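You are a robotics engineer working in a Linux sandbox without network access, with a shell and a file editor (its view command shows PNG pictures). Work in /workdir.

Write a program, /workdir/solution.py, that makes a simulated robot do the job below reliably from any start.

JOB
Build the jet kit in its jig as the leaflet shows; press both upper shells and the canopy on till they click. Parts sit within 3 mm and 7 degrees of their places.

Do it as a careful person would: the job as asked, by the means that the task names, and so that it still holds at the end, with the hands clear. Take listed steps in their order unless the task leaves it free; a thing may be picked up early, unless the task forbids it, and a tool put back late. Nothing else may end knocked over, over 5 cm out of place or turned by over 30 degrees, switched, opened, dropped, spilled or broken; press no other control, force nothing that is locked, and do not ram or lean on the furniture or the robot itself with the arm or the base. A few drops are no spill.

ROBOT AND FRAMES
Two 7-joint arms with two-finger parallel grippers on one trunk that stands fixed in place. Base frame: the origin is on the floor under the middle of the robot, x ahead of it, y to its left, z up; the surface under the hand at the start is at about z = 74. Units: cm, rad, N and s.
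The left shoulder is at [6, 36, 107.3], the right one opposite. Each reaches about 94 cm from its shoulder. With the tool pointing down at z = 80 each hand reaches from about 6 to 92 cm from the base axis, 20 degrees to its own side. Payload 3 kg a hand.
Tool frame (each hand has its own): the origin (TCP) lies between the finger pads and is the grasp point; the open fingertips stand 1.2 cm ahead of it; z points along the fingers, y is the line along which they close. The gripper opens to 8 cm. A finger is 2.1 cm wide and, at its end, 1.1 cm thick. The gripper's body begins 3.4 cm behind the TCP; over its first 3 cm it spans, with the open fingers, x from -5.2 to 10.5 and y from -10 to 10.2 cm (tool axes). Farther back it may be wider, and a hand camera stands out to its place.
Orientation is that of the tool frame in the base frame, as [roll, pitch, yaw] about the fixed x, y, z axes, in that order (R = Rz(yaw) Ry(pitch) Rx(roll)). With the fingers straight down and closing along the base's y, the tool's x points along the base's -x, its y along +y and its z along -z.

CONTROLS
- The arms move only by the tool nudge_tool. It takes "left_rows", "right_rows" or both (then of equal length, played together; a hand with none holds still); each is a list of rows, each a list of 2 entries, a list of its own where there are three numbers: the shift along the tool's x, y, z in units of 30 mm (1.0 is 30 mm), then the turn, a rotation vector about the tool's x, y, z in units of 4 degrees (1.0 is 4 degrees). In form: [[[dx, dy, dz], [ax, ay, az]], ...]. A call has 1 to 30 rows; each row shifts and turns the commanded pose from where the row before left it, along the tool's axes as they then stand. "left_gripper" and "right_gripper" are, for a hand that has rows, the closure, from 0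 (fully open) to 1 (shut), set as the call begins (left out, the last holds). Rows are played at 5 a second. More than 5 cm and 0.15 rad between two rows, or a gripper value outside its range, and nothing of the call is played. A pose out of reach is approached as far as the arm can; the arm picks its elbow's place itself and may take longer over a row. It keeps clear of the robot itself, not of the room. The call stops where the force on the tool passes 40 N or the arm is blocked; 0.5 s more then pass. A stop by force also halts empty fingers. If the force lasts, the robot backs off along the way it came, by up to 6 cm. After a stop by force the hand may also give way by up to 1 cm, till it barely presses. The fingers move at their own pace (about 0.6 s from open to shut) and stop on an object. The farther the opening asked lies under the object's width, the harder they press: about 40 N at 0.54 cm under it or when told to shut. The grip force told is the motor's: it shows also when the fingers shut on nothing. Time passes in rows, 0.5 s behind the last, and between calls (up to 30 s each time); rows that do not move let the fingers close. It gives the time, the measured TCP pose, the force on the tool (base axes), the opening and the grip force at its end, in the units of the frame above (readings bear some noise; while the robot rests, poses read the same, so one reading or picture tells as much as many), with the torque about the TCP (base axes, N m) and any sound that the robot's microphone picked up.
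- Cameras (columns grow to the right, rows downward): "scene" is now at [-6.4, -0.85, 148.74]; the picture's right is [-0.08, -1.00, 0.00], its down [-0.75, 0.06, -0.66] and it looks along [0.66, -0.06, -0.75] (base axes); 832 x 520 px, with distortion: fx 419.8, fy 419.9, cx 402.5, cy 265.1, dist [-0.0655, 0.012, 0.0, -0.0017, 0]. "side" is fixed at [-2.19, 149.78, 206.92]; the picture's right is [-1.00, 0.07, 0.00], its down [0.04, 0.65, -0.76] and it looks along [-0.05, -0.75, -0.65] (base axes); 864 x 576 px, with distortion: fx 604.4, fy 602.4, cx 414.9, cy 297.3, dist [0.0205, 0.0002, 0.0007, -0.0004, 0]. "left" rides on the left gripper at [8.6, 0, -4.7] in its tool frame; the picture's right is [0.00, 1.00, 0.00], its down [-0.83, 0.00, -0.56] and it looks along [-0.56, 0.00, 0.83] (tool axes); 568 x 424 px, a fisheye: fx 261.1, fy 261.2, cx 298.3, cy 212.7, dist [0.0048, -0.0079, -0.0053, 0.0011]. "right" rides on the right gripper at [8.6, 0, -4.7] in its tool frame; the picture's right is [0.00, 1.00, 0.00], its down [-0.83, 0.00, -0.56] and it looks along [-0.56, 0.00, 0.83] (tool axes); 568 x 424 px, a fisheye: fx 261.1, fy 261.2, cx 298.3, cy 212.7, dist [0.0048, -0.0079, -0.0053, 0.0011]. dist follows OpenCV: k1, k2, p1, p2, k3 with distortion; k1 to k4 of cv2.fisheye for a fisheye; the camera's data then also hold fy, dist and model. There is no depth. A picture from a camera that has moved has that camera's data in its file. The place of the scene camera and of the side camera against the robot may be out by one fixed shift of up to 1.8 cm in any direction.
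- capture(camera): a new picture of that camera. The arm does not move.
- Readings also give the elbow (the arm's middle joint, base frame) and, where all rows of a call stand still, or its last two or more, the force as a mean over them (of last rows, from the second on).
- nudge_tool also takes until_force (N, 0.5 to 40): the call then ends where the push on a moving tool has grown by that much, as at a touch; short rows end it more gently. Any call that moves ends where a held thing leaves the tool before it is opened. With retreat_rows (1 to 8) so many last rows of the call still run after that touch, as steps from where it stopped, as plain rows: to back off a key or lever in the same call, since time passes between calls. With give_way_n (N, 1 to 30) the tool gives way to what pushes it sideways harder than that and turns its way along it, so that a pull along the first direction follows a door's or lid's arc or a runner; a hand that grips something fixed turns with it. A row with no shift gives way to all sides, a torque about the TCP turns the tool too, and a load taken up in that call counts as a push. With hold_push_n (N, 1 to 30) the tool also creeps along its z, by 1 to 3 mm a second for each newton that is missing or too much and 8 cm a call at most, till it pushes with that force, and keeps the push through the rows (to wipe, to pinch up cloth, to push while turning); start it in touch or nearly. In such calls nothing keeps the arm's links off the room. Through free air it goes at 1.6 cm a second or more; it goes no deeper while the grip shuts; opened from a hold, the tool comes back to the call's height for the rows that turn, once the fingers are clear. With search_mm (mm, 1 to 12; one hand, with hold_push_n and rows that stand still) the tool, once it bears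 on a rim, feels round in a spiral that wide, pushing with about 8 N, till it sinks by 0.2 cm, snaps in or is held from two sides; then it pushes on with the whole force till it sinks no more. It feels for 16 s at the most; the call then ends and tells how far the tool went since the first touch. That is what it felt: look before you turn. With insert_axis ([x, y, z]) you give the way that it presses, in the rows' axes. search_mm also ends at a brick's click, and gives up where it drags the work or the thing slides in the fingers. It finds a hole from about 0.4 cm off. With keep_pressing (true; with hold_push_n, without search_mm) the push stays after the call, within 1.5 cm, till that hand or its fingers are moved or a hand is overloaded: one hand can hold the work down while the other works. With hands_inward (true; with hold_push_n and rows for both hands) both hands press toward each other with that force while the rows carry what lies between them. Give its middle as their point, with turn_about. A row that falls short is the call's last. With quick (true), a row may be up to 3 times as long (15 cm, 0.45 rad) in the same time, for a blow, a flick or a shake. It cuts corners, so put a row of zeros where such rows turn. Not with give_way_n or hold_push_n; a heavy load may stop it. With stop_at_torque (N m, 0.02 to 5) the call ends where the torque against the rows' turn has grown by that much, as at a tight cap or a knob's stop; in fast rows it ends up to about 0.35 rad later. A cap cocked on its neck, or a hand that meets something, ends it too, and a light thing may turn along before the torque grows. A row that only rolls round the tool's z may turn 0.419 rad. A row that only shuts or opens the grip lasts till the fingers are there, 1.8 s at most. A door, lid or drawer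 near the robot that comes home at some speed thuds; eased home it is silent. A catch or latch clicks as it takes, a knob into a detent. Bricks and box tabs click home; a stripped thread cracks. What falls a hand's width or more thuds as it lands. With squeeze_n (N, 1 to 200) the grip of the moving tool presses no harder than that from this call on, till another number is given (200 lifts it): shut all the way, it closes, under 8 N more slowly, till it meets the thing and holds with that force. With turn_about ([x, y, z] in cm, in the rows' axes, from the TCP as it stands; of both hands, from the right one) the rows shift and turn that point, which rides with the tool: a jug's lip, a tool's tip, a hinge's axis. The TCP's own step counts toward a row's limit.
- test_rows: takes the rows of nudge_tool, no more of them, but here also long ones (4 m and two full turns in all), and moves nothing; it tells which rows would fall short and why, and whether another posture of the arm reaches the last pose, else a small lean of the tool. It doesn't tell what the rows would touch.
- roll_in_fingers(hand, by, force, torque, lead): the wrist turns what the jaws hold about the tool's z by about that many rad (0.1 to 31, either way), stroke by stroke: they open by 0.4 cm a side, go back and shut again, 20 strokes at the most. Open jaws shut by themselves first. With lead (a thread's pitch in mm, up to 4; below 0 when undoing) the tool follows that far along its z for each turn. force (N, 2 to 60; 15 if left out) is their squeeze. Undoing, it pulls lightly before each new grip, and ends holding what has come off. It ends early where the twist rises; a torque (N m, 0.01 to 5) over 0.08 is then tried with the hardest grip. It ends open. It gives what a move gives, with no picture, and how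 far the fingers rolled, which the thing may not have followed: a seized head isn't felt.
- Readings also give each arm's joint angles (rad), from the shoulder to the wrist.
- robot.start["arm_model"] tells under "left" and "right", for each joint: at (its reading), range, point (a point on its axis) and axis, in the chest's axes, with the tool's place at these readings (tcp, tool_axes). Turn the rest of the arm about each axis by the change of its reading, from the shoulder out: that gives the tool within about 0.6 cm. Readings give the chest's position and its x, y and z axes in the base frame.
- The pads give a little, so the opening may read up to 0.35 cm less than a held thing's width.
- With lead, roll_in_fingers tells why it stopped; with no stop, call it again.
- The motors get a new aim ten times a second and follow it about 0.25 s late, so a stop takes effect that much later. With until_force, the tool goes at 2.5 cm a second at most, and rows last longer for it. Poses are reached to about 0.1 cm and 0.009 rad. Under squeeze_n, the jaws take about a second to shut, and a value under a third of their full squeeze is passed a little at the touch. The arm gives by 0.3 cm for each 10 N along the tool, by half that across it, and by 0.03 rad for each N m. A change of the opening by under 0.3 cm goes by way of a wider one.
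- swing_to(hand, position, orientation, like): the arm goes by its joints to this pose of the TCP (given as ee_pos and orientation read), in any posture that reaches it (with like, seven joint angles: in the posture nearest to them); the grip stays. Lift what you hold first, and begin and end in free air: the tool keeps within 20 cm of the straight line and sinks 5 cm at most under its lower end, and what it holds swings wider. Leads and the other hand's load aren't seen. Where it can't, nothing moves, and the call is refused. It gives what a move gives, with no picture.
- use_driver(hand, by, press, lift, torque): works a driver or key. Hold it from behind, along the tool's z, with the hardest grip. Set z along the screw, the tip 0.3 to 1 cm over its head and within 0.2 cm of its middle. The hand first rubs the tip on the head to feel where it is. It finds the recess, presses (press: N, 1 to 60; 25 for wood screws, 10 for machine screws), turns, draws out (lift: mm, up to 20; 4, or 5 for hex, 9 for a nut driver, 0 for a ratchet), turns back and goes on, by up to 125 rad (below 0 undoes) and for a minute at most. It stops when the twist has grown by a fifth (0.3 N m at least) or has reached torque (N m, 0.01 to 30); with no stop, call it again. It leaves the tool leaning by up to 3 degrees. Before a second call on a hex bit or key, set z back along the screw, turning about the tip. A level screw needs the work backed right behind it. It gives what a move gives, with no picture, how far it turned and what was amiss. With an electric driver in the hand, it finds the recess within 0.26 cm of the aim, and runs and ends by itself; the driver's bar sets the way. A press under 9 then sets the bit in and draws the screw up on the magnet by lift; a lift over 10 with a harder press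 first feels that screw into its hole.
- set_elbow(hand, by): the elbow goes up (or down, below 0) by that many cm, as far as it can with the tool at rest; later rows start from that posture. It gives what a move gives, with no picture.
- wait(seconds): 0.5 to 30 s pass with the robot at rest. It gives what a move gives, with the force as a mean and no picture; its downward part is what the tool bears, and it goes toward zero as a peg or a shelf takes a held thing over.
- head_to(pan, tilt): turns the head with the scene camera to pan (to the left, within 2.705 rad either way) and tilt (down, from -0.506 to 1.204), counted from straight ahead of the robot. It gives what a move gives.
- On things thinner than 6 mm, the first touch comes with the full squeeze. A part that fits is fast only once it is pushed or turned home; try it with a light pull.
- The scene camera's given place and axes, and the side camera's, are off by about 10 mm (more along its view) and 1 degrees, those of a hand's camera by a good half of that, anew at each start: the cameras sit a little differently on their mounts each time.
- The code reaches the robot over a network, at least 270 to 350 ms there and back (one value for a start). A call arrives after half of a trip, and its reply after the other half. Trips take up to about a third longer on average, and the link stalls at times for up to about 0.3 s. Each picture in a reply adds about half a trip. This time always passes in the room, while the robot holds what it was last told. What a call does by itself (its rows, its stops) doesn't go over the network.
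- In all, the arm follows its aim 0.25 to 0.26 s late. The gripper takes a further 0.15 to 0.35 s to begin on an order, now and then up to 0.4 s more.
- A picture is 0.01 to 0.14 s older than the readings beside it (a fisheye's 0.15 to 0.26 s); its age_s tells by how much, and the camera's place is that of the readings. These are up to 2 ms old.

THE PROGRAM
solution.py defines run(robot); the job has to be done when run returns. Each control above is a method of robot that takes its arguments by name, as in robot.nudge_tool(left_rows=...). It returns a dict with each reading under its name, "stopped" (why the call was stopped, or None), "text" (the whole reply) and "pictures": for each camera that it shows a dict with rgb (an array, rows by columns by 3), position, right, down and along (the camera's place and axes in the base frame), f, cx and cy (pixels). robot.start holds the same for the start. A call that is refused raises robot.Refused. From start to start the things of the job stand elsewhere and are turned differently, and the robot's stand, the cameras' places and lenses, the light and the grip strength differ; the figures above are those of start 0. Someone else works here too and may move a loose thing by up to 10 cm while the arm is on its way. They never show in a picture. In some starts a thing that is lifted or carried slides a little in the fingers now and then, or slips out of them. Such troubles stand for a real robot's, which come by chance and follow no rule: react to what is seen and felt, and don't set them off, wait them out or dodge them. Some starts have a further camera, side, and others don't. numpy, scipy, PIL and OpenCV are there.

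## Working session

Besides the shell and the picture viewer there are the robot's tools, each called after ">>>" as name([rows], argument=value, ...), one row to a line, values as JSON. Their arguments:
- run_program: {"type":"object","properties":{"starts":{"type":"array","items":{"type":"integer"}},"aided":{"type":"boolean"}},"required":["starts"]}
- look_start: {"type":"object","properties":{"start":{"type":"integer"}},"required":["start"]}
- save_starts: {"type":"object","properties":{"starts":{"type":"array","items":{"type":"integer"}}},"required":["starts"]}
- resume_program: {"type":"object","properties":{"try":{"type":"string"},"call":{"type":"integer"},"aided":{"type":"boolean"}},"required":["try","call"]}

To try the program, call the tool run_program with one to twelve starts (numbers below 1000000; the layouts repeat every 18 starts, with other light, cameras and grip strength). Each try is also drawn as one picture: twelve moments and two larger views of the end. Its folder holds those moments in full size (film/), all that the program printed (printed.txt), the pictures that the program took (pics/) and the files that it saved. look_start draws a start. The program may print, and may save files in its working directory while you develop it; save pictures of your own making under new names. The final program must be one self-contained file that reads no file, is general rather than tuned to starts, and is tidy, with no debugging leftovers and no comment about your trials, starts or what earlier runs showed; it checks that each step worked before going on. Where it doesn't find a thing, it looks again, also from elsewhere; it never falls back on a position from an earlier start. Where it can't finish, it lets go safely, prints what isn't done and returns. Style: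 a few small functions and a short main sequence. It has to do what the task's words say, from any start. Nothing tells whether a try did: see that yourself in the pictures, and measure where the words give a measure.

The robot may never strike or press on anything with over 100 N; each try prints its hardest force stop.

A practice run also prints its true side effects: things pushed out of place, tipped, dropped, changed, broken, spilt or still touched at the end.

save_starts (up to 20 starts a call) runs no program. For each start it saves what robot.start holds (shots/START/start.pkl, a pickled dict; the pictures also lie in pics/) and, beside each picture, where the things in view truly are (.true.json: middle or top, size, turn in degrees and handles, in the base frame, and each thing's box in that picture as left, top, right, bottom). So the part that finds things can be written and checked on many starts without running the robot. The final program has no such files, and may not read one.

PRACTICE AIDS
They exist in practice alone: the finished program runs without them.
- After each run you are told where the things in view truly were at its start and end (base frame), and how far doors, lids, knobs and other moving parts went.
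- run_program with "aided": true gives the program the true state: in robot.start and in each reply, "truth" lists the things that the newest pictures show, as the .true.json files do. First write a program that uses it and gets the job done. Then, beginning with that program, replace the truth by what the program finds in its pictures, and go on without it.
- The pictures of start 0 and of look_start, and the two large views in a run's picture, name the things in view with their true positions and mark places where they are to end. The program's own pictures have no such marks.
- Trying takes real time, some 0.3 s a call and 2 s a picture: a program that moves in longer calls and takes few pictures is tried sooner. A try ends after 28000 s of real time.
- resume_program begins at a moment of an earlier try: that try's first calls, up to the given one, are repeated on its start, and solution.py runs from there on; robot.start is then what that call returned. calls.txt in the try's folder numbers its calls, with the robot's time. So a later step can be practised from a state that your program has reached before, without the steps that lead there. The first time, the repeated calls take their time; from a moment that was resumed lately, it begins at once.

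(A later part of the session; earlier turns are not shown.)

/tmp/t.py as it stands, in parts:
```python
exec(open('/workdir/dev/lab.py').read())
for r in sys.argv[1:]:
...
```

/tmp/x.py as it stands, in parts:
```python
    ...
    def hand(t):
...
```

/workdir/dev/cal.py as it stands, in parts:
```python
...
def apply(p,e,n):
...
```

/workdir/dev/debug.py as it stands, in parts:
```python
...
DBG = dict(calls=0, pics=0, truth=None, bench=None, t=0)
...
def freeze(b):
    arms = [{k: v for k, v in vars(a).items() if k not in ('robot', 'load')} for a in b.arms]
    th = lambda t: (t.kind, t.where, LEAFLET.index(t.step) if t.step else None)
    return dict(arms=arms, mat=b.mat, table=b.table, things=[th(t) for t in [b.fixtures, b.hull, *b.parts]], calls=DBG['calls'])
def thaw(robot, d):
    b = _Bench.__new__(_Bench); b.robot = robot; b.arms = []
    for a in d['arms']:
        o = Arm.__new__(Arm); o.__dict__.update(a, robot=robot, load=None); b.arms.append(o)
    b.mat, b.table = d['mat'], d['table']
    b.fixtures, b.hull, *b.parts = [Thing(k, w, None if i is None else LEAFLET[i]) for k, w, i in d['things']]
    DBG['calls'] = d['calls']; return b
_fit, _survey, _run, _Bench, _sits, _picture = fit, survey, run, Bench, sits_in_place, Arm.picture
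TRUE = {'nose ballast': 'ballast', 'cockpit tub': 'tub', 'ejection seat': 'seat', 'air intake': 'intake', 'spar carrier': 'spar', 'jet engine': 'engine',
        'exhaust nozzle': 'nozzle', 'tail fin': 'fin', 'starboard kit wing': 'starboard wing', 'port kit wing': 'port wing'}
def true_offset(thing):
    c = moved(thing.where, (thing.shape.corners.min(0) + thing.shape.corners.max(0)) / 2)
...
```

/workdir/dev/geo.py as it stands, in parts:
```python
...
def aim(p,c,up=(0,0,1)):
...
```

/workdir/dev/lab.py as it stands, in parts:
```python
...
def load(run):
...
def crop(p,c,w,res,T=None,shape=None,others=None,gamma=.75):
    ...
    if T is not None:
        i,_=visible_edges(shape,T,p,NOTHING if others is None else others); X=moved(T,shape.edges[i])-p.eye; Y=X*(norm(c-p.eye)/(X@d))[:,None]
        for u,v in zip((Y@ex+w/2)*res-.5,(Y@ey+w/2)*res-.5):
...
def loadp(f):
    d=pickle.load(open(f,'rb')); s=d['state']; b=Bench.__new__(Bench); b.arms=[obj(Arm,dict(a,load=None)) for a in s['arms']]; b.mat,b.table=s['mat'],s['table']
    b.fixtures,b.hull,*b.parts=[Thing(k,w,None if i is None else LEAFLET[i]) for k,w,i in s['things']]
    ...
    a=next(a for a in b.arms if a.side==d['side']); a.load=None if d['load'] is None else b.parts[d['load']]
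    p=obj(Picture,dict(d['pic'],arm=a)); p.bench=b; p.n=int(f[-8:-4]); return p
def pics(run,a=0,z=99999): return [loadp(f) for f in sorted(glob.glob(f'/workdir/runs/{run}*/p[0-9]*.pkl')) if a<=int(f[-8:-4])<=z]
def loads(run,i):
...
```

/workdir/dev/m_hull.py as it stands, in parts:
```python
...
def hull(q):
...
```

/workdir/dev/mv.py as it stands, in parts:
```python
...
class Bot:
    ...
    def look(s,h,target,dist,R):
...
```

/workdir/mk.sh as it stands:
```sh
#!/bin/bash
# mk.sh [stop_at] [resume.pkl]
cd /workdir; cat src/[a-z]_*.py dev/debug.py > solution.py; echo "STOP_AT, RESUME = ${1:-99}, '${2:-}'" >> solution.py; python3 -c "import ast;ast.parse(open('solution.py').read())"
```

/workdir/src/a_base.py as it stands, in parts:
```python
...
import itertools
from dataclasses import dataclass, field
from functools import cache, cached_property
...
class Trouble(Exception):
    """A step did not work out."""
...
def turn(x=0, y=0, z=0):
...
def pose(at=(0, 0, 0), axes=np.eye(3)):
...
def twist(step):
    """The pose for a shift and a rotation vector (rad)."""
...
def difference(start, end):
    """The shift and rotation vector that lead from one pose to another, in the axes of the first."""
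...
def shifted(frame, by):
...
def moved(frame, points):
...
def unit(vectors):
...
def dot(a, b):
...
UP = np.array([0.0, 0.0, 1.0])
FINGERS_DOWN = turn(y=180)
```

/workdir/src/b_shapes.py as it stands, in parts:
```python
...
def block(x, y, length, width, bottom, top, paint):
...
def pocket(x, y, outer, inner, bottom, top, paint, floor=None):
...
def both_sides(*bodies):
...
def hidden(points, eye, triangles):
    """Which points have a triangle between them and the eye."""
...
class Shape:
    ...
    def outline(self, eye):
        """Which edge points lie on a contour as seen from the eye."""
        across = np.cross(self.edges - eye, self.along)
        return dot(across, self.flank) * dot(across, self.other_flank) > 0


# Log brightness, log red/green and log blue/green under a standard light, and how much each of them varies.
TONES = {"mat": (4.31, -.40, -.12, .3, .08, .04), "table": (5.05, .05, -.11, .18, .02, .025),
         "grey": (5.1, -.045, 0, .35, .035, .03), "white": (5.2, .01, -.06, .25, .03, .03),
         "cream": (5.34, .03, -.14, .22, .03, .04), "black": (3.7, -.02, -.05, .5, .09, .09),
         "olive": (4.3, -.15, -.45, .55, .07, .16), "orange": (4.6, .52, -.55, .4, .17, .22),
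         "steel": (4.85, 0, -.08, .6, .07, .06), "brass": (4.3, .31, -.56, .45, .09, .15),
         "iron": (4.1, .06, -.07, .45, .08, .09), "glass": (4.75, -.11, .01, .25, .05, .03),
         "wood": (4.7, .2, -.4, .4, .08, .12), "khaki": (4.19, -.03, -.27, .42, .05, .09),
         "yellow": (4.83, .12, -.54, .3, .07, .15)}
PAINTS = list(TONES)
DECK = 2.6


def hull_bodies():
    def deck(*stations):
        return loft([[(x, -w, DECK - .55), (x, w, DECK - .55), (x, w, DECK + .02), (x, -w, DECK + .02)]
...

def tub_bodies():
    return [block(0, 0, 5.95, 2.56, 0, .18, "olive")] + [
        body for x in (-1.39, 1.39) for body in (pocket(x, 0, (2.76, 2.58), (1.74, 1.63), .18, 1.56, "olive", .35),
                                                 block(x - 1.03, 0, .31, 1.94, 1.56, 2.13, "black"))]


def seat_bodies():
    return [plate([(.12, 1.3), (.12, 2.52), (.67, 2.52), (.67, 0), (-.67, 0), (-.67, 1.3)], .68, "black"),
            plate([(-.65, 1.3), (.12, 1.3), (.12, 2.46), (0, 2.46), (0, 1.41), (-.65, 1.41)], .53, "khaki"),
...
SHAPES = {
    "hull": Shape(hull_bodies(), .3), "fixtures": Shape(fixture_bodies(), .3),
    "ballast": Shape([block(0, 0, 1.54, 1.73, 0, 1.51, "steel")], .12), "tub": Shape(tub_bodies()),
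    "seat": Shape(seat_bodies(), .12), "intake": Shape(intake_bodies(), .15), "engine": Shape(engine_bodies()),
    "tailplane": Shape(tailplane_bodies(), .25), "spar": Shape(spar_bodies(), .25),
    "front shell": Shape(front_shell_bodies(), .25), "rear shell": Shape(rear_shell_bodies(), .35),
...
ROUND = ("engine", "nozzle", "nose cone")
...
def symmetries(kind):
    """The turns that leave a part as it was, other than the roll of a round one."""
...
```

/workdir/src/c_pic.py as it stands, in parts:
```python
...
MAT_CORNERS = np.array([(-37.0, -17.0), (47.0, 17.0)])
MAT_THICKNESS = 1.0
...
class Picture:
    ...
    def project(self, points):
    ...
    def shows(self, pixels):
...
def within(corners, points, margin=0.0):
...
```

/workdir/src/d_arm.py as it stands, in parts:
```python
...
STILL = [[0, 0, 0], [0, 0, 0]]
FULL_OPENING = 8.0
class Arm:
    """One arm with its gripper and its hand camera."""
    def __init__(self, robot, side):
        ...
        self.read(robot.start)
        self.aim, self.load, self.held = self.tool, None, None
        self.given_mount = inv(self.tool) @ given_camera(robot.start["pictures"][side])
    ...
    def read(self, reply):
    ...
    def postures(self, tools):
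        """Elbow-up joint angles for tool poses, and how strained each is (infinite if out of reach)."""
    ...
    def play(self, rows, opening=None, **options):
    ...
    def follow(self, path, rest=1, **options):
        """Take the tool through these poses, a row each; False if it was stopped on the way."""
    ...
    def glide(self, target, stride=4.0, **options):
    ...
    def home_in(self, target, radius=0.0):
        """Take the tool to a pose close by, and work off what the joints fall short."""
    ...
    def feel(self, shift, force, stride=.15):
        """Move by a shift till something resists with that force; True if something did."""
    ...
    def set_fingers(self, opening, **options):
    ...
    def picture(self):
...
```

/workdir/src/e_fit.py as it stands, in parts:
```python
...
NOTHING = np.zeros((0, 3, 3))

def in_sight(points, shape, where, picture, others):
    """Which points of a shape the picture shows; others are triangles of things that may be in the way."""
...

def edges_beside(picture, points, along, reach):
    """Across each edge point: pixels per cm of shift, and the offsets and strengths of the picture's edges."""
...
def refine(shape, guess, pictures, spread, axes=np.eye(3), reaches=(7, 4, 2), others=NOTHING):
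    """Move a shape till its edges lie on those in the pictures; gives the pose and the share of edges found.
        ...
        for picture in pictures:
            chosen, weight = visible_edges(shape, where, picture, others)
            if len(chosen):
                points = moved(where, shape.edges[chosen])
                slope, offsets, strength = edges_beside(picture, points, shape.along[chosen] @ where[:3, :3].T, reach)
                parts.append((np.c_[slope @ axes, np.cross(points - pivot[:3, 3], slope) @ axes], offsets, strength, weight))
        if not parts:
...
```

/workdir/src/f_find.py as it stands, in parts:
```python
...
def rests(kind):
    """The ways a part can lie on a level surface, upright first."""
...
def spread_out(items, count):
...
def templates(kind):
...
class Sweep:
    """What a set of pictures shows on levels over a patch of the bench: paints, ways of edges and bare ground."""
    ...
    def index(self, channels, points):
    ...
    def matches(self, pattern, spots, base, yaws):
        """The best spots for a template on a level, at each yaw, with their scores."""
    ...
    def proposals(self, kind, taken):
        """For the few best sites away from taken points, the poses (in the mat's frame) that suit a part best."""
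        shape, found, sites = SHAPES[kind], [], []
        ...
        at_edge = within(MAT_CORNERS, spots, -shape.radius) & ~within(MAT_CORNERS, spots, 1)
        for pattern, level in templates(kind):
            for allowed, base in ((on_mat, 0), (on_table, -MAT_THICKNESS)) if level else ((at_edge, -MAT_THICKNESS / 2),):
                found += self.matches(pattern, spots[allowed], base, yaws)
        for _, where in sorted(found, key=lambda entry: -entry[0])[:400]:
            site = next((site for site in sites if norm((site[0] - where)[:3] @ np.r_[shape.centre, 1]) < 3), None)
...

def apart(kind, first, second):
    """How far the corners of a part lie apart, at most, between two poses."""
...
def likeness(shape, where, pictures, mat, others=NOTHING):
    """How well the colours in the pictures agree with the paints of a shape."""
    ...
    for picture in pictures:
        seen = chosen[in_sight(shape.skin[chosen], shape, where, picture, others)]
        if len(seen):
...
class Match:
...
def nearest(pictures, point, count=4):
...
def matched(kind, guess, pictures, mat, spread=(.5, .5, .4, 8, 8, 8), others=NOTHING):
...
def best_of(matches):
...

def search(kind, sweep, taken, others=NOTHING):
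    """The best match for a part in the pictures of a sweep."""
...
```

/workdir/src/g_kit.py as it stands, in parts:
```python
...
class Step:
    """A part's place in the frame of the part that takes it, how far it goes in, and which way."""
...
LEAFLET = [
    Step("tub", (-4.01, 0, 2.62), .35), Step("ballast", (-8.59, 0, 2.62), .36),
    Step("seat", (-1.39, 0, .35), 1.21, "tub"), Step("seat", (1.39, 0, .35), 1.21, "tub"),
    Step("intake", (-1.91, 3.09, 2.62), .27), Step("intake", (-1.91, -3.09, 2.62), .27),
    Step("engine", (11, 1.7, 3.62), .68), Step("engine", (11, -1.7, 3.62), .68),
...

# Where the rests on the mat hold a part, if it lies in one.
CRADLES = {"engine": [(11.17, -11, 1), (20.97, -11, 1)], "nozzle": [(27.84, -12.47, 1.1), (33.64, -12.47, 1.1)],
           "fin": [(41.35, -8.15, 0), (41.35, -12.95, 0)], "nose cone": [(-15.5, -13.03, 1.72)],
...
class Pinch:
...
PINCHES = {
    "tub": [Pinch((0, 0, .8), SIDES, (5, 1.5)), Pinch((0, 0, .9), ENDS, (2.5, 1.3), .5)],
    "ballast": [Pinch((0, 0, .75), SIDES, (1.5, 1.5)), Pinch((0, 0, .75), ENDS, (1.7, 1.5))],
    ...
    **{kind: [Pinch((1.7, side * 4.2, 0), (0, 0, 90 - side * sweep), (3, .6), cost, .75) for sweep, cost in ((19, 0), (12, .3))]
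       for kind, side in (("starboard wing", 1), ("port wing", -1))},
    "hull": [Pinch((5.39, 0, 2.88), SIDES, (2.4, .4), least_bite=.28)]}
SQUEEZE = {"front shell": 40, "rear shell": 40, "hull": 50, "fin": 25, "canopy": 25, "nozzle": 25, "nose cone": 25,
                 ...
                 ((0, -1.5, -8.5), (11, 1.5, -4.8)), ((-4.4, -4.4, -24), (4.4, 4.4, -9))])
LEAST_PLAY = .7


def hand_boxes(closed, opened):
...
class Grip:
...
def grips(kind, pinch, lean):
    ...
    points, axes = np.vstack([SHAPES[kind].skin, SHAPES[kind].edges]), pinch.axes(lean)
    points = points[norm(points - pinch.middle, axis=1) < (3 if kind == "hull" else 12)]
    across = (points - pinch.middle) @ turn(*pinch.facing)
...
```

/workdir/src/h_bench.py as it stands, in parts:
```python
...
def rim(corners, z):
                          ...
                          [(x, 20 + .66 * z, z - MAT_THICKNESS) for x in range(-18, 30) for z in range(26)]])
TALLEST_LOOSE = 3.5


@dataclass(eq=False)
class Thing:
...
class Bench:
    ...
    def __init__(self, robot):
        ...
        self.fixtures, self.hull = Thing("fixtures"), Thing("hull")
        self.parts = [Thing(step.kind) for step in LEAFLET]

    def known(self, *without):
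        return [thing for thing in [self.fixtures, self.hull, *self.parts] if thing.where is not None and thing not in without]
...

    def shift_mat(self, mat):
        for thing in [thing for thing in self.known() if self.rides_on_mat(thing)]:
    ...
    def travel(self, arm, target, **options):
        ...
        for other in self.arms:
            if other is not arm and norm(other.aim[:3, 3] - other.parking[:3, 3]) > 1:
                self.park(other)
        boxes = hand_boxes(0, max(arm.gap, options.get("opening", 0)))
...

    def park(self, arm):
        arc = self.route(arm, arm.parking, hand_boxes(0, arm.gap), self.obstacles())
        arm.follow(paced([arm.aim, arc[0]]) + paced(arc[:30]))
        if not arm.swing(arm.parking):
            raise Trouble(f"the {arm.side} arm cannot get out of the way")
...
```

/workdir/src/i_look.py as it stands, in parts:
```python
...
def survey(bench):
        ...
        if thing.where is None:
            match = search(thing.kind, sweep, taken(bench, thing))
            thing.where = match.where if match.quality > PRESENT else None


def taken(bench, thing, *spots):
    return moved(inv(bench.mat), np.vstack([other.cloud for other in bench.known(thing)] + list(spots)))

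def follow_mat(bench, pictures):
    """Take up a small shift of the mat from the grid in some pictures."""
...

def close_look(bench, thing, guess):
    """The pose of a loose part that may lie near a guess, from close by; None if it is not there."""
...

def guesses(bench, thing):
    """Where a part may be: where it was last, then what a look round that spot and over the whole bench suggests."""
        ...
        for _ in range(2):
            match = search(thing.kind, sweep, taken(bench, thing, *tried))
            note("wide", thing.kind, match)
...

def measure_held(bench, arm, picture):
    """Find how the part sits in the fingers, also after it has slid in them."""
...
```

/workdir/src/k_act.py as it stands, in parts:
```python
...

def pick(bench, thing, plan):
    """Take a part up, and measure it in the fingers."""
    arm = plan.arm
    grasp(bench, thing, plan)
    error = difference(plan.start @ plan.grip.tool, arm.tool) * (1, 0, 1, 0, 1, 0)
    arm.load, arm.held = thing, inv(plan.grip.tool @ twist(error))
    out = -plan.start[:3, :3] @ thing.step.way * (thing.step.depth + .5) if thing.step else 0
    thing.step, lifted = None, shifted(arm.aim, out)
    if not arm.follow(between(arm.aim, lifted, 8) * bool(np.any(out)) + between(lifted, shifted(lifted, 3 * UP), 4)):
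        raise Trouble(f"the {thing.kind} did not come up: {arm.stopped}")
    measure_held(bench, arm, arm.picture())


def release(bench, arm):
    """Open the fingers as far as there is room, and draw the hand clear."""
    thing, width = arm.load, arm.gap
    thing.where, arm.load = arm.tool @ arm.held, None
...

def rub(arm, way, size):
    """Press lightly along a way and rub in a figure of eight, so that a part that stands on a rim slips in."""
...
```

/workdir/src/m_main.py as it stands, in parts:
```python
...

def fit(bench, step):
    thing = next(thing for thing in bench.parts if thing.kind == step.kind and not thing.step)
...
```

View /workdir/v/a.png

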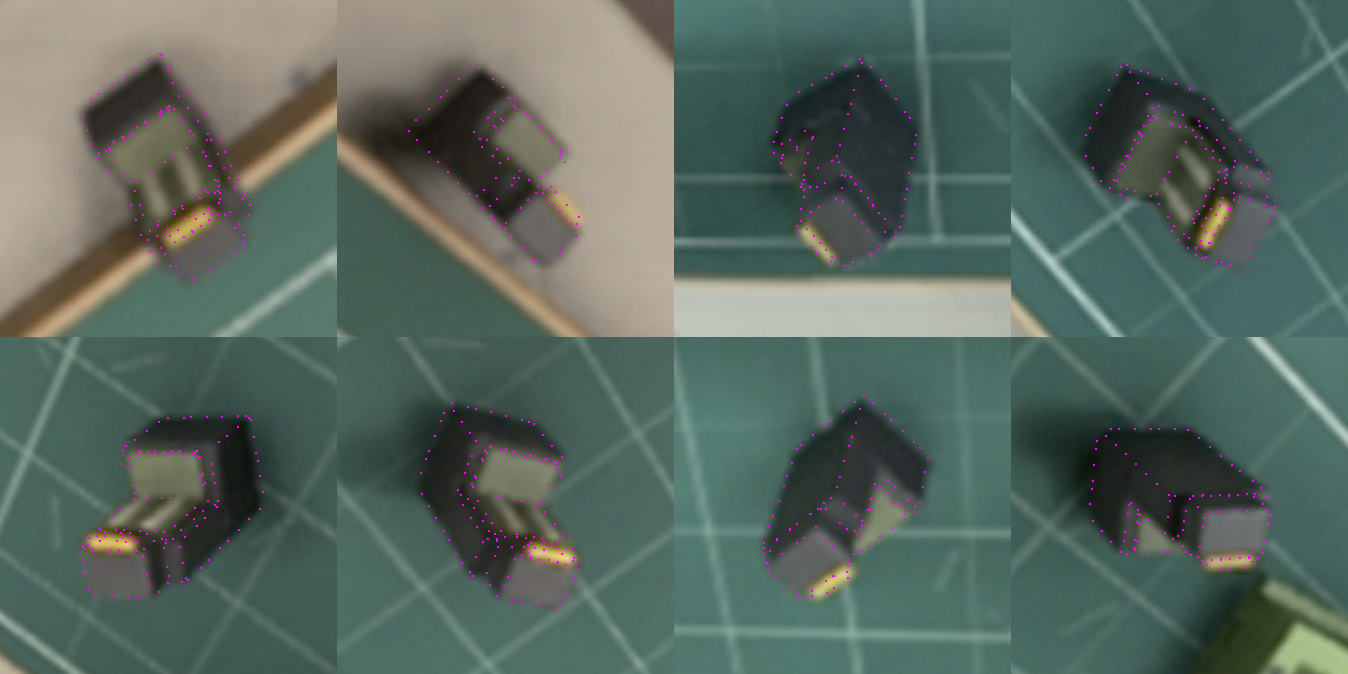

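```bash
cd /workdir; python3 - <<'E'
def sub(p,old,new,cnt=1):
    s=open(p).read(); assert old in s,(p,old); open(p,'w').write(s.replace(old,new,cnt))
def between_(p,a,b,new):
    s=open(p).read(); i=s.index(a); j=s.index(b,i) if b else len(s); open(p,'w').write(s[:i]+new+s[j:])
sub('src/a_base.py','import dataclass, field','import dataclass')
between_('src/b_shapes.py','def tub_bodies','def seat_bodies','''def tub_bodies():
    return [block(0, 0, 5.91, 2.5, 0, .18, "olive")] + [
        body for x in (-1.4, 1.4) for body in (pocket(x, 0, (2.68, 2.58), (1.71, 1.63), .18, 1.57, "olive", .35),
                                               block(x - 1.05, 0, .31, 1.94, 1.57, 2.14, "iron"),
                                               *both_sides(block(x + .1, 1.08, 1.2, .25, 1.57, 1.6, "iron")))]


''')
sub('src/b_shapes.py','''        return dot(across, self.flank) * dot(across, self.other_flank) > 0
''','''        return dot(across, self.flank) * dot(across, self.other_flank) > 0

    def in_sight(self, points, where, picture, others):
        """Which of its points a picture shows; others are triangles of things that may be in the way."""
        seen = picture.shows(picture.project(moved(where, points))) if len(points) else np.zeros(0, bool)
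        eye, others = moved(inv(where), picture.eye), moved(inv(where), others)
        seen[seen] = ~hidden(points[seen], eye, np.concatenate([self.triangles, others]))
        return seen

    def visible_edges(self, where, picture, others):
        """Edge points in sight, about three pixels apart, with their directions and how surely each shows."""
        eye = moved(inv(where), picture.eye)
        contour, offsets = self.outline(eye), self.edges - eye
        angles = self.lengths * norm(np.cross(self.along, unit(offsets)), axis=1) / norm(offsets, axis=1)
        chosen = np.flatnonzero(np.diff(np.cumsum(angles * picture.focal[0] * (contour | self.sharp)) // 3, prepend=0))
        chosen = chosen[self.in_sight(self.edges[chosen], where, picture, others)]
        return self.edges[chosen], self.along[chosen], np.where(contour[chosen], 1, .6)
''')
between_('src/e_fit.py','def in_sight','def edges_beside','')
sub('src/e_fit.py','''            chosen, weight = visible_edges(shape, where, picture, others)
            if len(chosen):
                points = moved(where, shape.edges[chosen])
                slope, offsets, strength = edges_beside(picture, points, shape.along[chosen] @ where[:3, :3].T, reach)
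''','''            points, along, weight = shape.visible_edges(where, picture, others)
            if len(points):
                points = moved(where, points)
                slope, offsets, strength = edges_beside(picture, points, along @ where[:3, :3].T, reach)
''')
open('src/e_fit.py','a').write('''

class Imprint:
    """The edges of a held part just as one picture shows them; it serves as the part's shape in later pictures."""

    def __init__(self, shape, where, picture):
        points, along, _ = shape.visible_edges(where, picture, NOTHING)
        slope, offsets, strength = edges_beside(picture, moved(where, points), along @ where[:3, :3].T, 2)
        best = np.arange(len(points)), (strength * np.exp(-offsets ** 2 / 12)).argmax(1)
        shifts, plain = slope * (offsets[best] / dot(slope, slope))[:, None] @ where[:3, :3], strength[best] > .25
        self.centre, self.edges, self.along = shape.centre, (points + shifts)[plain], along[plain]

    def visible_edges(self, *_):
        return self.edges, self.along, np.ones(len(self.edges))
''')
between_('src/f_find.py','        for _, where in sorted(found, key=lambda entry: -entry[0])[:400]','def apart','''        for _, upright, where in sorted(found, key=lambda entry: -entry[0]):
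            centre = moved(where, shape.centre)
            site = next((site for site in sites if norm((site[0] - centre)[:2]) < 2.5), None)
            if site is None and len(sites) < 5:
                sites.append(site := (centre, [], []))
            like = site and site[1 + upright]
            if site and len(like) < 4 and all(apart(kind, where, other) > .2 * shape.radius + .5 for other in like):
                like.append(where)
        return [poses for _, *poses in sites]


''')
sub('src/f_find.py','''        for pattern, level in templates(kind):
''','''        for count, (pattern, level) in enumerate(templates(kind)):
''')
sub('src/f_find.py',"found += self.matches(pattern, spots[allowed], base, yaws)","found += [(score, count == 0, where) for score, where in self.matches(pattern, spots[allowed], base, yaws)]")
sub('src/f_find.py','"""For the few best sites away from taken points, the poses (in the mat\'s frame) that suit a part best."""','"""For the few best sites away from taken points, the best upright and other poses (in the mat\'s frame) of a part."""')
sub('src/f_find.py',"seen = chosen[in_sight(shape.skin[chosen], shape, where, picture, others)]","seen = chosen[shape.in_sight(shape.skin[chosen], where, picture, others)]")
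between_('src/f_find.py','def search(',None,'''def exposure(shape, where, pictures, others):
    """The share of a shape's outside that other things leave in sight."""
    points = spread_out(shape.skin, 150)
    free, seen = (sum(shape.in_sight(points, where, picture, triangles).sum() for picture in pictures)
                  for triangles in (NOTHING, others))
    return seen / max(free, 1)


def search(kind, sweep, taken, hiders):
    """The best match for a part in the pictures of a sweep; hiders gives the triangles of other things near a point."""
    def tried(guess):
        centre = moved(sweep.mat @ guess, SHAPES[kind].centre)
        pictures, others = nearest(sweep.pictures, centre), hiders(centre)
        match = matched(kind, sweep.mat @ guess, pictures, sweep.mat, others=others)
        return Match(match.where, match.quality * min(1, exposure(SHAPES[kind], match.where, pictures, others) / .7) ** 2)
    sites = [(best_of(tried(poses[0]) for poses in site if poses), site) for site in sweep.proposals(kind, taken)]
    return best_of(match for first, site in sorted(sites, key=lambda entry: -entry[0].quality)[:2]
                   for match in [first, *(tried(guess) for poses in site for guess in poses[1:])])
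''')
sub('dev/lab.py',"i,_=visible_edges(shape,T,p,NOTHING if others is None else others); X=moved(T,shape.edges[i])-p.eye","X=moved(T,shape.visible_edges(T,p,NOTHING if others is None else others)[0])-p.eye")
sub('src/g_kit.py',"Pinch((0, 0, .9), ENDS, (2.5, 1.3), .5)]","Pinch((0, 0, .9), ENDS, (2.5, 1.3), 1.5)]")
sub('src/g_kit.py','''("port wing", -1))},
    "hull": [Pinch((5.39, 0, 2.88), SIDES, (2.4, .4), least_bite=.28)]}''','''("port wing", -1))}}''')
sub('src/g_kit.py','(3 if kind == "hull" else 12)','12')
sub('src/g_kit.py','(-1.39, 0, .35), 1.21, "tub"), Step("seat", (1.39, 0, .35)','(-1.4, 0, .35), 1.21, "tub"), Step("seat", (1.4, 0, .35)')
E
cat /tmp/t.py
```

```text
exec(open('/workdir/dev/lab.py').read())
for r in sys.argv[1:]:
  d=load(f'022_start{r}'); P=[p for p in d['pics'] if p.tag=='s']; M=exact(d); t0=time.time()
  t=time.time(); S=Sweep(P,M,np.array([(-58,-20.8),(62,27.)])); o=f'{r} {time.time()-t:.0f}s'
  taken=laid_cloud(); found=[]
  for k in ('rear shell','tailplane','spar','front shell','canopy','tub','intake','intake','seat','seat','ballast'):
    sh=SHAPES[k]; m=search(k,S,taken); w=m.where
    TT=[np.array(q['centre']) for q in d['truth'] if NAME.get(q['name'])==k]
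    c=moved(w,(sh.corners.min(0)+sh.corners.max(0))/2); e=min([norm(c-x) for x in TT]+[9.9])
    taken=np.vstack([taken,moved(inv(M)@w,sh.cloud)]); found.append((k,w))
    o+=f' | {k[:4]} {m.quality*100:.0f}'+(f' E{e:.1f}@{moved(inv(M),c).round()}' if TT and e>.25 else '')+(f' t{np.degrees(np.arccos(w[2,2])):.0f}' if w[2,2]<.995 else '')
  print(o,f'{time.time()-t0:.0f}s',flush=True); pickle.dump(found,open(f'/tmp/found{r}.pkl','wb'))
```

```bash
cd /workdir; cat > dev/ed.py <<'E'
def sub(p,old,new,cnt=1):
    p='/workdir/'+p; s=open(p).read(); assert old in s,(p,old); open(p,'w').write(s.replace(old,new,cnt))
def cut(p,a,b,new):
    p='/workdir/'+p; s=open(p).read(); i=s.index(a); j=s.index(b,i) if b else len(s); open(p,'w').write(s[:i]+new+s[j:])
E
python3 - <<'E'
exec(open('/workdir/dev/ed.py').read())
L='src/i_look.py'
sub(L,"match = search(thing.kind, sweep, taken(bench, thing))\n","match = find(bench, thing, sweep)\n            note(\"found\", thing.kind, match)\n")
cut(L,'def taken(','def follow_mat','''def find(bench, thing, sweep, *ruled_out):
    """The best match for a part in a sweep, away from other things and from points that are ruled out."""
    taken = moved(inv(bench.mat), np.vstack([other.cloud for other in bench.known(thing)] + list(ruled_out)))
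    return search(thing.kind, sweep, taken, lambda point: bench.in_the_way(point, thing))


''')
cut(L,'def close_look','def guesses','''def askew(shape, where):
    """Poses near one, as of a part that has caught on a rim."""
    middle, tilt = pose(shape.centre), min(.25, .8 / shape.radius)
    return [where @ middle @ twist(np.r_[.55 * side + .25 * UP, lean * np.cross(UP, side)]) @ inv(middle)
            for side in np.vstack([np.eye(3)[:2], -np.eye(3)[:2]]) for lean in (-tilt, tilt)]


def close_look(bench, thing, guess):
    """The pose of a loose part that may lie near a guess, from close by; None if it is not there."""
    thing.where, centre = guess, moved(guess, thing.shape.centre)
    pictures = bench.views_of(centre, max(12, 1.7 * thing.shape.radius))
    others, on_jet = bench.in_the_way(centre, thing), bench.on_jet(guess, thing.shape)
    match = best_of(matched(thing.kind, where, pictures, bench.mat, others=others)
                    for where in [guess] + askew(thing.shape, guess) * on_jet)
    if pictures and (thing.kind not in CRADLES or match.quality < PRESENT):
        patch = moved(inv(bench.mat), centre)[:2] + [[-1.5], [1.5]]
        match = best_of([match, find(bench, thing, Sweep(pictures, bench.mat, patch, thing.shape.radius + 2))])
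    note("close", thing.kind, match)
    return rested(bench, thing.kind, match.where, pictures, others) if match.quality > PRESENT else None


''')
sub(L,"match = search(thing.kind, sweep, taken(bench, thing, *tried))","match = find(bench, thing, sweep, *tried)")
cut(L,'def measure_held',None,'''def take_imprint(bench, arm):
    """See that the fingers have closed on the part as planned, and note how it looks between them."""
    thing, picture = arm.load, arm.picture()
    where, support = refine(thing.shape, picture.tool @ arm.held, [picture], (.08, .04, .04, 1, 1, 1), picture.tool[:3, :3], (4, 2))
    note("held", thing.kind, support, likeness(thing.shape, where, [picture], bench.mat), difference(arm.held, inv(picture.tool) @ where))
    if support * likeness(thing.shape, where, [picture], bench.mat) < .3 * PRESENT:
        raise Trouble(f"the {thing.kind} does not sit in the fingers as it should")
    arm.held = inv(picture.tool) @ where
    arm.imprint = Imprint(thing.shape, where, picture)


def track_held(arm, picture):
    """Take up a slide of the held part in the fingers, if its imprint fits clearly better elsewhere."""
    def fitted(slide, spread, reaches):
        guess = picture.tool @ twist(slide) @ arm.held
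        where, support = refine(arm.imprint, guess, [picture], spread, picture.tool[:3, :3], reaches)
        return Match(inv(picture.tool) @ where, support - .05 * apart(arm.load.kind, inv(picture.tool) @ where, arm.held))
    still = fitted(np.zeros(6), (.01, .01, .01, .1, .1, .1), (2,))
    slides = itertools.product(np.arange(-.8, .9, .4), [0], (-.4, 0, .4, .8), [0], np.arange(-.3, .4, .15), [0])
    slid = best_of(fitted(np.array(slide), (.2, .06, .2, 2, 5, 2), (5, 2)) for slide in slides if still.quality < .65)
    note("track", arm.load.kind, len(arm.imprint.edges), still, slid, difference(arm.held, slid.where) if slid.quality else "")
    if slid.quality > still.quality + .12:
        arm.held = slid.where
    arm.load.where = picture.tool @ arm.held


def measure_fitted(bench, thing, pictures, play):
    """Refine the pose of the hull, or of a part that sits level on it, by about so much."""
    spread = (play, play, .005, .05, .05, 20 * play / thing.shape.radius + .2)
    thing.where = refine(thing.shape, thing.where, pictures, spread, bench.mat[:3, :3], (7, 4, 2) if play > .09 else (3, 2),
                         bench.in_the_way(thing.centre, thing))[0]


def is_home(bench, step, where):
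    """Whether a pose of a part is that of a step, well within the tolerance."""
    place = bench.place(step)
    where = min((where @ same for same in symmetries(step.kind)), key=lambda where: norm(where - place))
    middle = pose(SHAPES[step.kind].centre)
    error = difference(place @ middle, where @ middle)
    note("misfit", step.kind, error)
    return (norm(error[:3]) < .28 and -error[:3] @ step.way < min(.25, .55 * step.depth)
            and np.degrees(norm(error[4:] if step.kind in ROUND else error[3:])) < 6)


def seen_home(bench, thing, step, pictures):
    """Whether pictures show a part in the place of a step rather than caught beside it; updates its pose."""
    place, others = bench.place(step), bench.in_the_way(bench.place(step)[:3, 3], thing)
    proud = [place @ pose(-np.array(step.way) * out) for out in np.arange(.4, step.depth + .4, .5)]
    seated = matched(thing.kind, place, pictures, bench.mat, (.2, .2, .15, 2, 2, 3), others)
    rival = best_of(matched(thing.kind, where, pictures, bench.mat, others=others) for where in proud + askew(thing.shape, place))
    note("sits", thing.kind, seated, rival, difference(place, rival.where))
    match = seated if seated.quality > .87 * rival.quality else rival
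    thing.where = match.where
    return is_home(bench, step, match.where) and match.quality > .5 * PRESENT


def look_at_jet(bench, point, height):
    """Pictures of a point on the jet from several sides; the mat and the hull are measured anew in them."""
    pictures = bench.views_of(point, height)
    follow_mat(bench, pictures)
    measure_fitted(bench, bench.hull, pictures, .1)
    return pictures


def inspect(bench, thing, step):
    """Look closely at a part that was let go in its place, and tell whether it sits there; a click has told already."""
    pictures = look_at_jet(bench, moved(bench.place(step), thing.shape.centre), max(12, 1.5 * thing.shape.radius))
    if step.host != "hull":
        measure_fitted(bench, bench.host(step), pictures, .08)
    if not seen_home(bench, thing, step, pictures) and not step.clicks:
        return False
    if step.way[2]:
        thing.where = bench.place(step)
        measure_fitted(bench, thing, pictures, .15)
    return True
''')
sub('src/d_arm.py',"self.aim, self.load, self.held = self.tool, None, None","self.aim, self.load = self.tool, None\n        self.held = self.imprint = self.plan = None")
sub('src/h_bench.py',"    def shift_mat(self","""    def on_jet(self, where, shape):
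        x, y, z = moved(inv(self.hull.where) @ where, shape.centre)
        return bool(z > DECK and -16 < x < 24 and abs(y) < 14)

    def shift_mat(self""")
sub('src/h_bench.py','''        self.parts = [Thing(step.kind) for step in LEAFLET]
''','''        self.parts = [Thing(step.kind) for step in LEAFLET]
        self.pulled = False
''')
sub('src/h_bench.py',"TALLEST_LOOSE = 3.5\n","TALLEST_LOOSE = 3.5\nMAT_PULL = 10.0\n")
K='src/k_act.py'
cut(K,'def pick(','def release','''def pick(bench, thing, plan):
    """Take a part up."""
    arm = plan.arm
    grasp(bench, thing, plan)
    error = difference(plan.start @ plan.grip.tool, arm.tool) * (1, 0, 1, 0, 1, 0)
    arm.load, arm.held, arm.plan, arm.imprint = thing, inv(plan.grip.tool @ twist(error)), plan, None
    take_imprint(bench, arm)
    if not arm.glide(shifted(arm.aim, 3 * UP), .7) or not still_holds(arm):
        raise Trouble(f"the {thing.kind} did not come up")


def still_holds(arm):
    return arm.gap > max(arm.plan.grip.width - 1.1, .4 * arm.plan.grip.width)


''')
cut(K,'def rub(',None,'''def rub(arm, goal, way, size, heading):
    """Press lightly along a way and rub in a loop beside a goal, so that a part that stands on a rim slips in."""
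    axis = arm.tool[:3, :3].T @ way
    first = Rotation.from_rotvec(heading * axis).apply(unit(np.cross(axis, (.6, .8, 0) if abs(axis[2]) > .5 else (0, 0, 1))))
    turns, off = np.linspace(0, np.pi, 11)[1:, None], moved(inv(arm.tool), goal[:3, 3])
    path = off - axis * (off @ axis) + size * (np.sin(2 * turns) * first + np.sin(turns) * np.cross(axis, first))
    arm.follow([arm.aim @ pose(point) for point in path], rest=0, hold_push_n=4, insert_axis=axis.tolist())
    arm.aim = arm.tool


def ease_in(arm, step, place, size):
    """Feel the held part into its place; a shell or the canopy is pressed till it clicks. True if it clicked."""
    way, goal = place[:3, :3] @ step.way, place @ inv(arm.held)

    def short():
        return (goal - arm.tool)[:3, 3] @ way
    arm.home_in(shifted(goal, -way * (step.depth + .3)), arm.load.shape.radius)
    for count, heading in enumerate(np.radians((0, 180, 90, 270, 45, 225, 135, 315))):
        arm.feel(way * (short() + .5), 3)
        note("touch", step.kind, difference(place, arm.tool @ arm.held), arm.heard, arm.force)
        if step.clicks and "snap" not in arm.heard and short() < .33:
            arm.feel(way * .9, 12, .1)
            note("press", step.kind, difference(place, arm.tool @ arm.held), arm.heard, arm.force)
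        if "snap" in arm.heard or (not step.clicks and short() < min(.17, .45 * step.depth)) or not still_holds(arm):
            break
        rub(arm, goal, way, size + .025 * count, heading)
        note("rub", difference(place, arm.tool @ arm.held), arm.heard, arm.force)
        if "snap" in arm.heard:
            break
    return "snap" in arm.heard


def insert(bench, plan, step):
    """Carry the held part to its place, measure both once more, put it in and let go."""
    arm = plan.arm
    bench.travel(arm, shifted(plan.goal, plan.stroke + .5 * UP) @ inv(arm.held))
    for size in (.13, .18, .3):
        picture = arm.picture()
        track_held(arm, picture)
        before = bench.place(step)
        measure_fitted(bench, bench.host(step), [picture], .05 if size < .15 else .15)
        note("host", difference(before, bench.place(step)))
        clicked = ease_in(arm, step, bench.place(step), size)
        if not still_holds(arm):
            raise Trouble(f"the {step.kind} slipped out of the fingers")
        if not step.clicks:
            track_held(arm, arm.picture())
        if clicked or (not step.clicks and is_home(bench, step, arm.load.where)):
            return release(bench, arm)
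        arm.glide(shifted(arm.aim, unit(plan.stroke) * norm(plan.stroke + (plan.goal - arm.tool @ arm.held)[:3, 3])), .4)
    raise Trouble(f"the {step.kind} does not go in")


def put_back(bench, arm):
    """Lay the held part down where it came from or, if that was on the jet, in an open place."""
    thing, start = arm.load, arm.plan.start
    places = open_places(bench, thing, arm.plan.goal, rests(thing.kind)[0]) if bench.on_jet(start, thing.shape) else [start]
    boxes, cloud = hand_boxes(arm.gap, arm.gap + .4), bench.obstacles(thing)
    tools = [place @ inv(arm.held) for place in places]
    put_down(bench, arm, next((place for place, tool, strain in zip(places, tools, arm.postures(tools)[1])
                               if strain < np.inf and bench.room(tool, boxes, cloud, .3) > .05), start))


def recover(bench):
    """After a mishap: put back what a hand still holds, note where a lost part fell, and lift the hands clear."""
    for arm in bench.arms:
        arm.play([STILL] * 2)
        if arm.load and arm.imprint and still_holds(arm):
            try:
                put_back(bench, arm)
            except Trouble as trouble:
                print(f"Letting go here: {trouble}.")
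                arm.feel(-12 * UP, 3, .3)
        if arm.load:
            thing, arm.load = arm.load, None
            thing.where = arm.tool @ arm.held
            if not bench.on_jet(thing.where, thing.shape):
                thing.where = shifted(thing.where, UP * (bench.ground(thing.centre) - thing.cloud[:, 2].min()))
        if arm.tool[2, 3] < bench.mat[2, 3] + 12:
            arm.set_fingers(min(arm.gap + .8, FULL_OPENING))
            arm.glide(arm.aim @ pose((0, 0, -4)), 1)
''')
open('/workdir/src/m_main.py','w').write('''

# ---------------------------------------------------------------- making room

def move(bench, thing, plan):
    pick(bench, thing, plan)
    put_down(bench, plan.arm, plan.goal)


def set_aside(bench, thing):
    """Move a loose part to an open place on the mat; False if no hand can."""
    locate(bench, thing)
    plan = interim_plan(bench, thing, thing.where, next(step for step in LEAFLET if step.kind == thing.kind))
    note("aside", thing.kind, plan)
    if plan:
        move(bench, thing, plan)
    return bool(plan)


def lying_under(bench, step):
    """The loose parts that lie under the place of a part that stands out from the hull."""
    outline = KDTree(moved(bench.place(step), SHAPES[step.kind].cloud)[:, :2])
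    return [thing for thing in bench.loose() if thing.kind != step.kind and not bench.on_jet(thing.where, thing.shape)
            and outline.query(thing.cloud[:, :2])[0].min() < .4 and thing.cloud[:, 2].max() > bench.mat[2, 3] + DECK - .5]


def jet_is_far(bench):
    """Whether the far wing would be beyond the reach of an upright hand."""
    step = next(step for step in LEAFLET if step.kind == "starboard wing")
    spot = moved(bench.place(step) @ pose(-np.array(step.way) * (step.depth + 1)), PINCHES[step.kind][0].middle)
    return min(norm((spot - arm.shoulder)[:2]) for arm in bench.arms) > 84.5


def easiest(tools_by_arm):
    """The arm and tool pose, among some, with the least strain."""
    strains = [arm.postures([tool])[1][0] for arm, tool in tools_by_arm]
    if min(strains) == np.inf:
        raise Trouble("the mat is out of reach")
    return tools_by_arm[int(np.argmin(strains))]


def drag_mat(bench, arm, distance):
    """Slide the mat along its y axis with a hand that has a hold on it, and measure where it has got to."""
    begun = arm.tool
    arm.feel(bench.mat[:3, 1] * distance, 30, .5)
    bench.shift_mat(shifted(bench.mat, (arm.tool - begun)[:3, 3] * (1, 1, 0)))
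    note("dragged", difference(begun, arm.tool), arm.force)


def pull_mat(bench):
    """Draw the mat nearer by the hull's empty spar socket, once the parts in its way lie on it."""
    if bench.pulled or any(thing.step for thing in bench.parts if thing.kind == "spar"):
        raise Trouble("no grip takes the part to its place")
    swept = np.array([MAT_CORNERS[0] - (.5, MAT_PULL), (MAT_CORNERS[1, 0] + .5, MAT_CORNERS[0, 1] + MAT_PULL)])
    for thing in bench.loose():
        if not bench.rides_on_mat(thing) and within(swept, moved(inv(bench.mat), thing.cloud)).any():
            if not set_aside(bench, thing):
                raise Trouble(f"the {thing.kind} lies in the mat's way")
    look_at_jet(bench, moved(bench.hull.where, SPAR_SOCKET), 13)
    arm, tool = easiest([(arm, bench.hull.where @ pose(SPAR_SOCKET, turn(z=yaw) @ FINGERS_DOWN))
                         for arm in bench.arms for yaw in (0, 180)])
    grasp(bench, bench.hull, Plan(arm, Grip(inv(bench.hull.where) @ tool, 3.23, 0), bench.hull.where, bench.hull.where, UP))
    drag_mat(bench, arm, -MAT_PULL)
    arm.set_fingers(arm.gap + 1.5)
    arm.glide(shifted(arm.aim, 3 * UP), 1)
    look_at_jet(bench, moved(bench.hull.where, SPAR_SOCKET), 22)
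    bench.pulled = norm((bench.mat - bench.table)[:3, 3]) > .7 * MAT_PULL


def push_mat_back(bench):
    """Slide the mat back to where it lay, with two fingertips against its near edge."""
    for _ in range(3):
        distance = -moved(inv(bench.table), bench.mat[:3, 3])[1]
        if distance < 1:
            return
        beside = (5, MAT_CORNERS[0, 1] - 2.2, FINGERTIP + .35 - MAT_THICKNESS)
        arm, tool = easiest([(arm, bench.mat @ pose(beside, turn(x=5) @ turn(z=yaw) @ FINGERS_DOWN))
                             for arm in bench.arms for yaw in (-90, 90)])
        bench.travel(arm, shifted(tool, 6 * UP), opening=FULL_OPENING)
        if not arm.feel(-6 * UP, 4, .5) and arm.feel(2 * bench.mat[:3, 1], 3):
            drag_mat(bench, arm, distance)
        arm.glide(shifted(arm.aim, -1.5 * bench.mat[:3, 1]), 1)
        arm.glide(shifted(arm.aim, 7 * UP), 2)
        look_at_jet(bench, moved(bench.hull.where, SPAR_SOCKET), 24)
    print("The mat is not quite back in its place.")


# ---------------------------------------------------------------- the job

def attempt(bench, thing, step):
    """One move toward fitting a part; True once it is seen to sit in its place."""
    if step.kind == "tailplane" and not bench.pulled and jet_is_far(bench):
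        pull_mat(bench)
    for other in lying_under(bench, step):
        if not set_aside(bench, other):
            pull_mat(bench)
            return False
    locate(bench, thing)
    if not step.clicks and is_home(bench, step, thing.where):
        return True
    plan = fitting_plan(bench, thing, thing.where, step)
    if plan:
        note("plan", plan)
        pick(bench, thing, plan)
        insert(bench, plan, step)
        return inspect(bench, thing, step)
    plan = interim_plan(bench, thing, thing.where, step)
    note("via", plan)
    if plan:
        move(bench, thing, plan)
    else:
        pull_mat(bench)
    return False


def fit(bench, step):
    """Fit the part of a step; of like parts, the one that lies nearest to its place."""
    if any(thing.step is step for thing in bench.parts):
        return
    spare = [thing for thing in bench.parts if thing.kind == step.kind and not thing.step]
    thing = min(spare, key=lambda thing: np.inf if thing.where is None else norm(thing.centre - bench.place(step)[:3, 3]))
    for _ in range(8):
        try:
            if attempt(bench, thing, step):
                thing.step = step
                return
        except Trouble as trouble:
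            print(f"The {step.kind} needs another try: {trouble}.")
            recover(bench)
    raise Trouble(f"the {step.kind} could not be fitted")


def audit(bench, steps):
    """Look over the jet and count the parts of some steps that no longer sit right as loose; True if all do."""
    pictures = [picture for x in (-6, 13) for picture in look_at_jet(bench, moved(bench.hull.where, (x, 0, 4)), 16)]
    shaken = [thing for thing in bench.parts
              if thing.step in steps and not thing.step.clicks and not seen_home(bench, thing, thing.step, pictures)]
    for thing in shaken:
        print(f"The {thing.kind} needs a closer look.")
        thing.step = None
    return not shaken


def build(bench, steps):
    for _ in range(2):
        for step in steps:
            fit(bench, step)
        if audit(bench, steps):
            return
    for step in steps:
        fit(bench, step)


def run(robot):
    bench = Bench(robot)
    try:
        survey(bench)
        build(bench, INSIDE)
        build(bench, OUTSIDE)
        print("The jet is built.")
    except Trouble as trouble:
        missing = [thing.kind for thing in bench.parts if not thing.step]
        print(f"Stopped: {trouble}. Not fitted: {', '.join(missing) or 'nothing'}.")
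    push_mat_back(bench)
    for arm in bench.arms:
        bench.park(arm)
''')
sub('src/g_kit.py','''
# Where the rests''','''INSIDE, OUTSIDE = LEAFLET[:10], LEAFLET[10:]

# Where the rests''')
sub('src/g_kit.py','LEAST_PLAY = .7\n','LEAST_PLAY = .7\nSPAR_SOCKET = (5.39, 0, DECK + .1 + FINGERTIP)\n')
sub('src/h_bench.py','''            if other is not arm and norm(other.aim[:3, 3] - other.parking[:3, 3]) > 1:
                self.park(other)''','''            if other is not arm:
                self.park(other)''')
sub('src/h_bench.py','''    def park(self, arm):
''','''    def park(self, arm):
        if norm((arm.aim - arm.parking)[:3, 3]) < 1:
            return
''')
D='dev/debug.py'
sub(D,"if k not in ('robot', 'load')}","if k not in ('robot', 'load', 'plan', 'imprint')}")
sub(D,"calls=DBG['calls'])\n","calls=DBG['calls'], extra=dict(pulled=b.pulled))\n")
sub(D,"o.__dict__.update(a, robot=robot, load=None)","o.__dict__.update(a, robot=robot, load=None, plan=None, imprint=None)")
sub(D,"b.mat, b.table = d['mat'], d['table']","b.mat, b.table = d['mat'], d['table']; vars(b).update(d.get('extra', dict(pulled=False)))")
sub(D,"Bench, sits_in_place, Arm.picture","Bench, inspect, Arm.picture")
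cut(D,"def true_offset","def fit(",'''def true_offset(thing, where=None):
    where = thing.where if where is None else where
    c = moved(where, (thing.shape.corners.min(0) + thing.shape.corners.max(0)) / 2)
    T = [t for t in DBG['truth'] or [] if TRUE.get(t['name'], t['name']) == thing.kind]
    if not T: return ''
    t = min(T, key=lambda t: norm(np.array(t['centre']) - c))
    dy = (t['yaw'] - np.degrees(np.arctan2(where[1, 0], where[0, 0])) + 180) % 360 - 180
    return f"TRUE{where[:3,:3].T @ (np.array(t['centre']) - c)} dyaw{dy:.0f} tilt{t['tilt']}/{np.degrees(np.arccos(min(1, where[2,2]))):.0f}"
def picture(arm):
    p = _picture(arm); b = DBG['bench']
    pickle.dump(dict(pic={k: v for k, v in vars(p).items() if k not in ('arm',)}, side=arm.side, state=freeze(b), held=arm.held, truth=DBG['truth'], load=arm.load and b.parts.index(arm.load)), open(f"p{DBG['calls']:04d}.pkl", 'wb'))
    if arm.load and DBG['truth']: note('  inhand', true_offset(arm.load, p.tool @ arm.held))
    return p
Arm.picture = picture
def inspect(b, thing, step):
    ok = _sits(b, thing, step); note('=>', 'OK' if ok else 'NOT', step.kind, true_offset(thing, b.place(step)), f"cpu{time.process_time():.0f} real{time.time()-DBG['t']:.0f}"); return ok
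_locate = locate
def locate(b, thing):
    _locate(b, thing); note('  located', true_offset(thing))
''')
sub('dev/lab.py',"p.bench=b;","p.bench=b; p.truth=d.get('truth');")
sub('dev/lab.py',"b=Bench.__new__(Bench); b.arms","b=Bench.__new__(Bench); b.pulled=False; b.arms",2)
E
cat > /tmp/a.py <<'E'
exec(open('/workdir/dev/lab.py').read())
def note(*a): print(*[f'q{x.quality:.2f}' if isinstance(x,Match) else (np.r_[x[:3],np.degrees(x[3:])].round(2) if isinstance(x,np.ndarray) else x) for x in a])
for ns in ((65,67),(98,100),(135,137)):
    P=[pics('023',n,n)[0] for n in ns]; a=P[0].arm; b=P[0].bench
    for p in P: p.__dict__.pop('open_view',0)
    a.picture=lambda:P[0]; t0=time.time(); take_imprint(b,a); track_held(a,P[1]); print(time.time()-t0)
for ns,i in (((73,77),0),((114,118),1),((153,157),2)):
    P=pics('023',*ns); b=P[-1].bench; t0=time.time()
    for p in P: p.__dict__.pop('open_view',0)
    print(seen_home(b,b.parts[i],LEAFLET[i],P),time.time()-t0)
S=pics('023',0,44); b=loads('023',0)
for p in S: p.arm=next(a for a in b.arms if a.side==p.arm.side); p.__dict__.pop('open_view',0)
sw=Sweep(S,b.mat,WHOLE_BENCH); todo=[t for t in b.parts if t.kind not in CRADLES]
for t in todo: t.where=None
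for t in sorted(todo,key=lambda t:-t.shape.radius):
    t0=time.time(); m=find(b,t,sw); t.where=m.where; print(t.kind,round(m.quality,2),moved(inv(b.mat),t.centre),round(time.time()-t0,1))
E
OMP_NUM_THREADS=1 python3 /tmp/a.py
```

```text
held tub 0.5571853281792896 0.4594187522149183 [-0.06  0.06  0.02 -0.13  0.46 -0.29]
track tub 333 q0.36 q0.64 [-0.07  0.05 -0.12  0.03  2.4   0.34]
2.5915544033050537
held ballast 0.5611451229834308 0.8880973889951793 [ 0.07  0.01  0.01  0.06  0.25 -0.07]
track ballast 47 q0.65 q0.73 [-0.69 -0.05  0.51 -0.47  4.07  0.65]
0.724480390548706
held seat 0.4946740713512319 0.6231507209564351 [-0.04 -0.06  0.02 -0.11 -0.3  -0.2 ]
track seat 62 q0.56 q0.57 [ 0.43  0.02  0.    0.68 -9.39  0.56]
0.7574093341827393
sits tub q0.22 q0.44 [ 0.05  0.85  0.33 14.78 -0.18 -0.77]
misfit tub [ 0.05  0.66  0.31 14.78 -0.18 -0.77]
False 1.4676804542541504
sits ballast q0.44 q0.44 [ 0.08 -0.12  0.05 -1.93  0.41  0.23]
misfit ballast [ 0.08 -0.04  0.03  0.89  0.09  0.64]
True 0.715855598449707
sits seat q0.32 q0.21 [-1.31  0.1   0.28  3.48 27.03 -0.52]
misfit seat [ 0.08 -0.13 -0.04  0.77 -0.69 -0.21]
True 1.0793273448944092
tailplane 0.6 [-36.11   7.02   0.78] 7.6
rear shell 0.47 [11.42 11.55  2.27] 9.6
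spar 0.61 [-21.98   7.17   1.11] 7.6
front shell 0.49 [-29.14 -14.67   1.28] 6.7
canopy 0.72 [-39.37 -15.62  -0.31] 4.2
tub 0.38 [ 14.37 -19.01  -0.26] 5.2
intake 0.58 [-16.49  -1.23   1.22] 3.4
intake 0.55 [-7.07 -7.95  1.22] 3.4
seat 0.45 [ -2.23 -18.15   0.48] 2.8
seat 0.39 [  8.35 -18.33   0.49] 2.9
ballast 0.51 [-38.98  -9.06  -0.25] 2.0
```

```bash
cd /workdir; python3 - <<'E'
exec(open('/workdir/dev/ed.py').read())
sub('src/i_look.py','support - .05 * apart','support - .12 * apart')
sub('src/i_look.py','still.quality + .12','still.quality + .13')
E
./mk.sh
```

```text
(no output)
```

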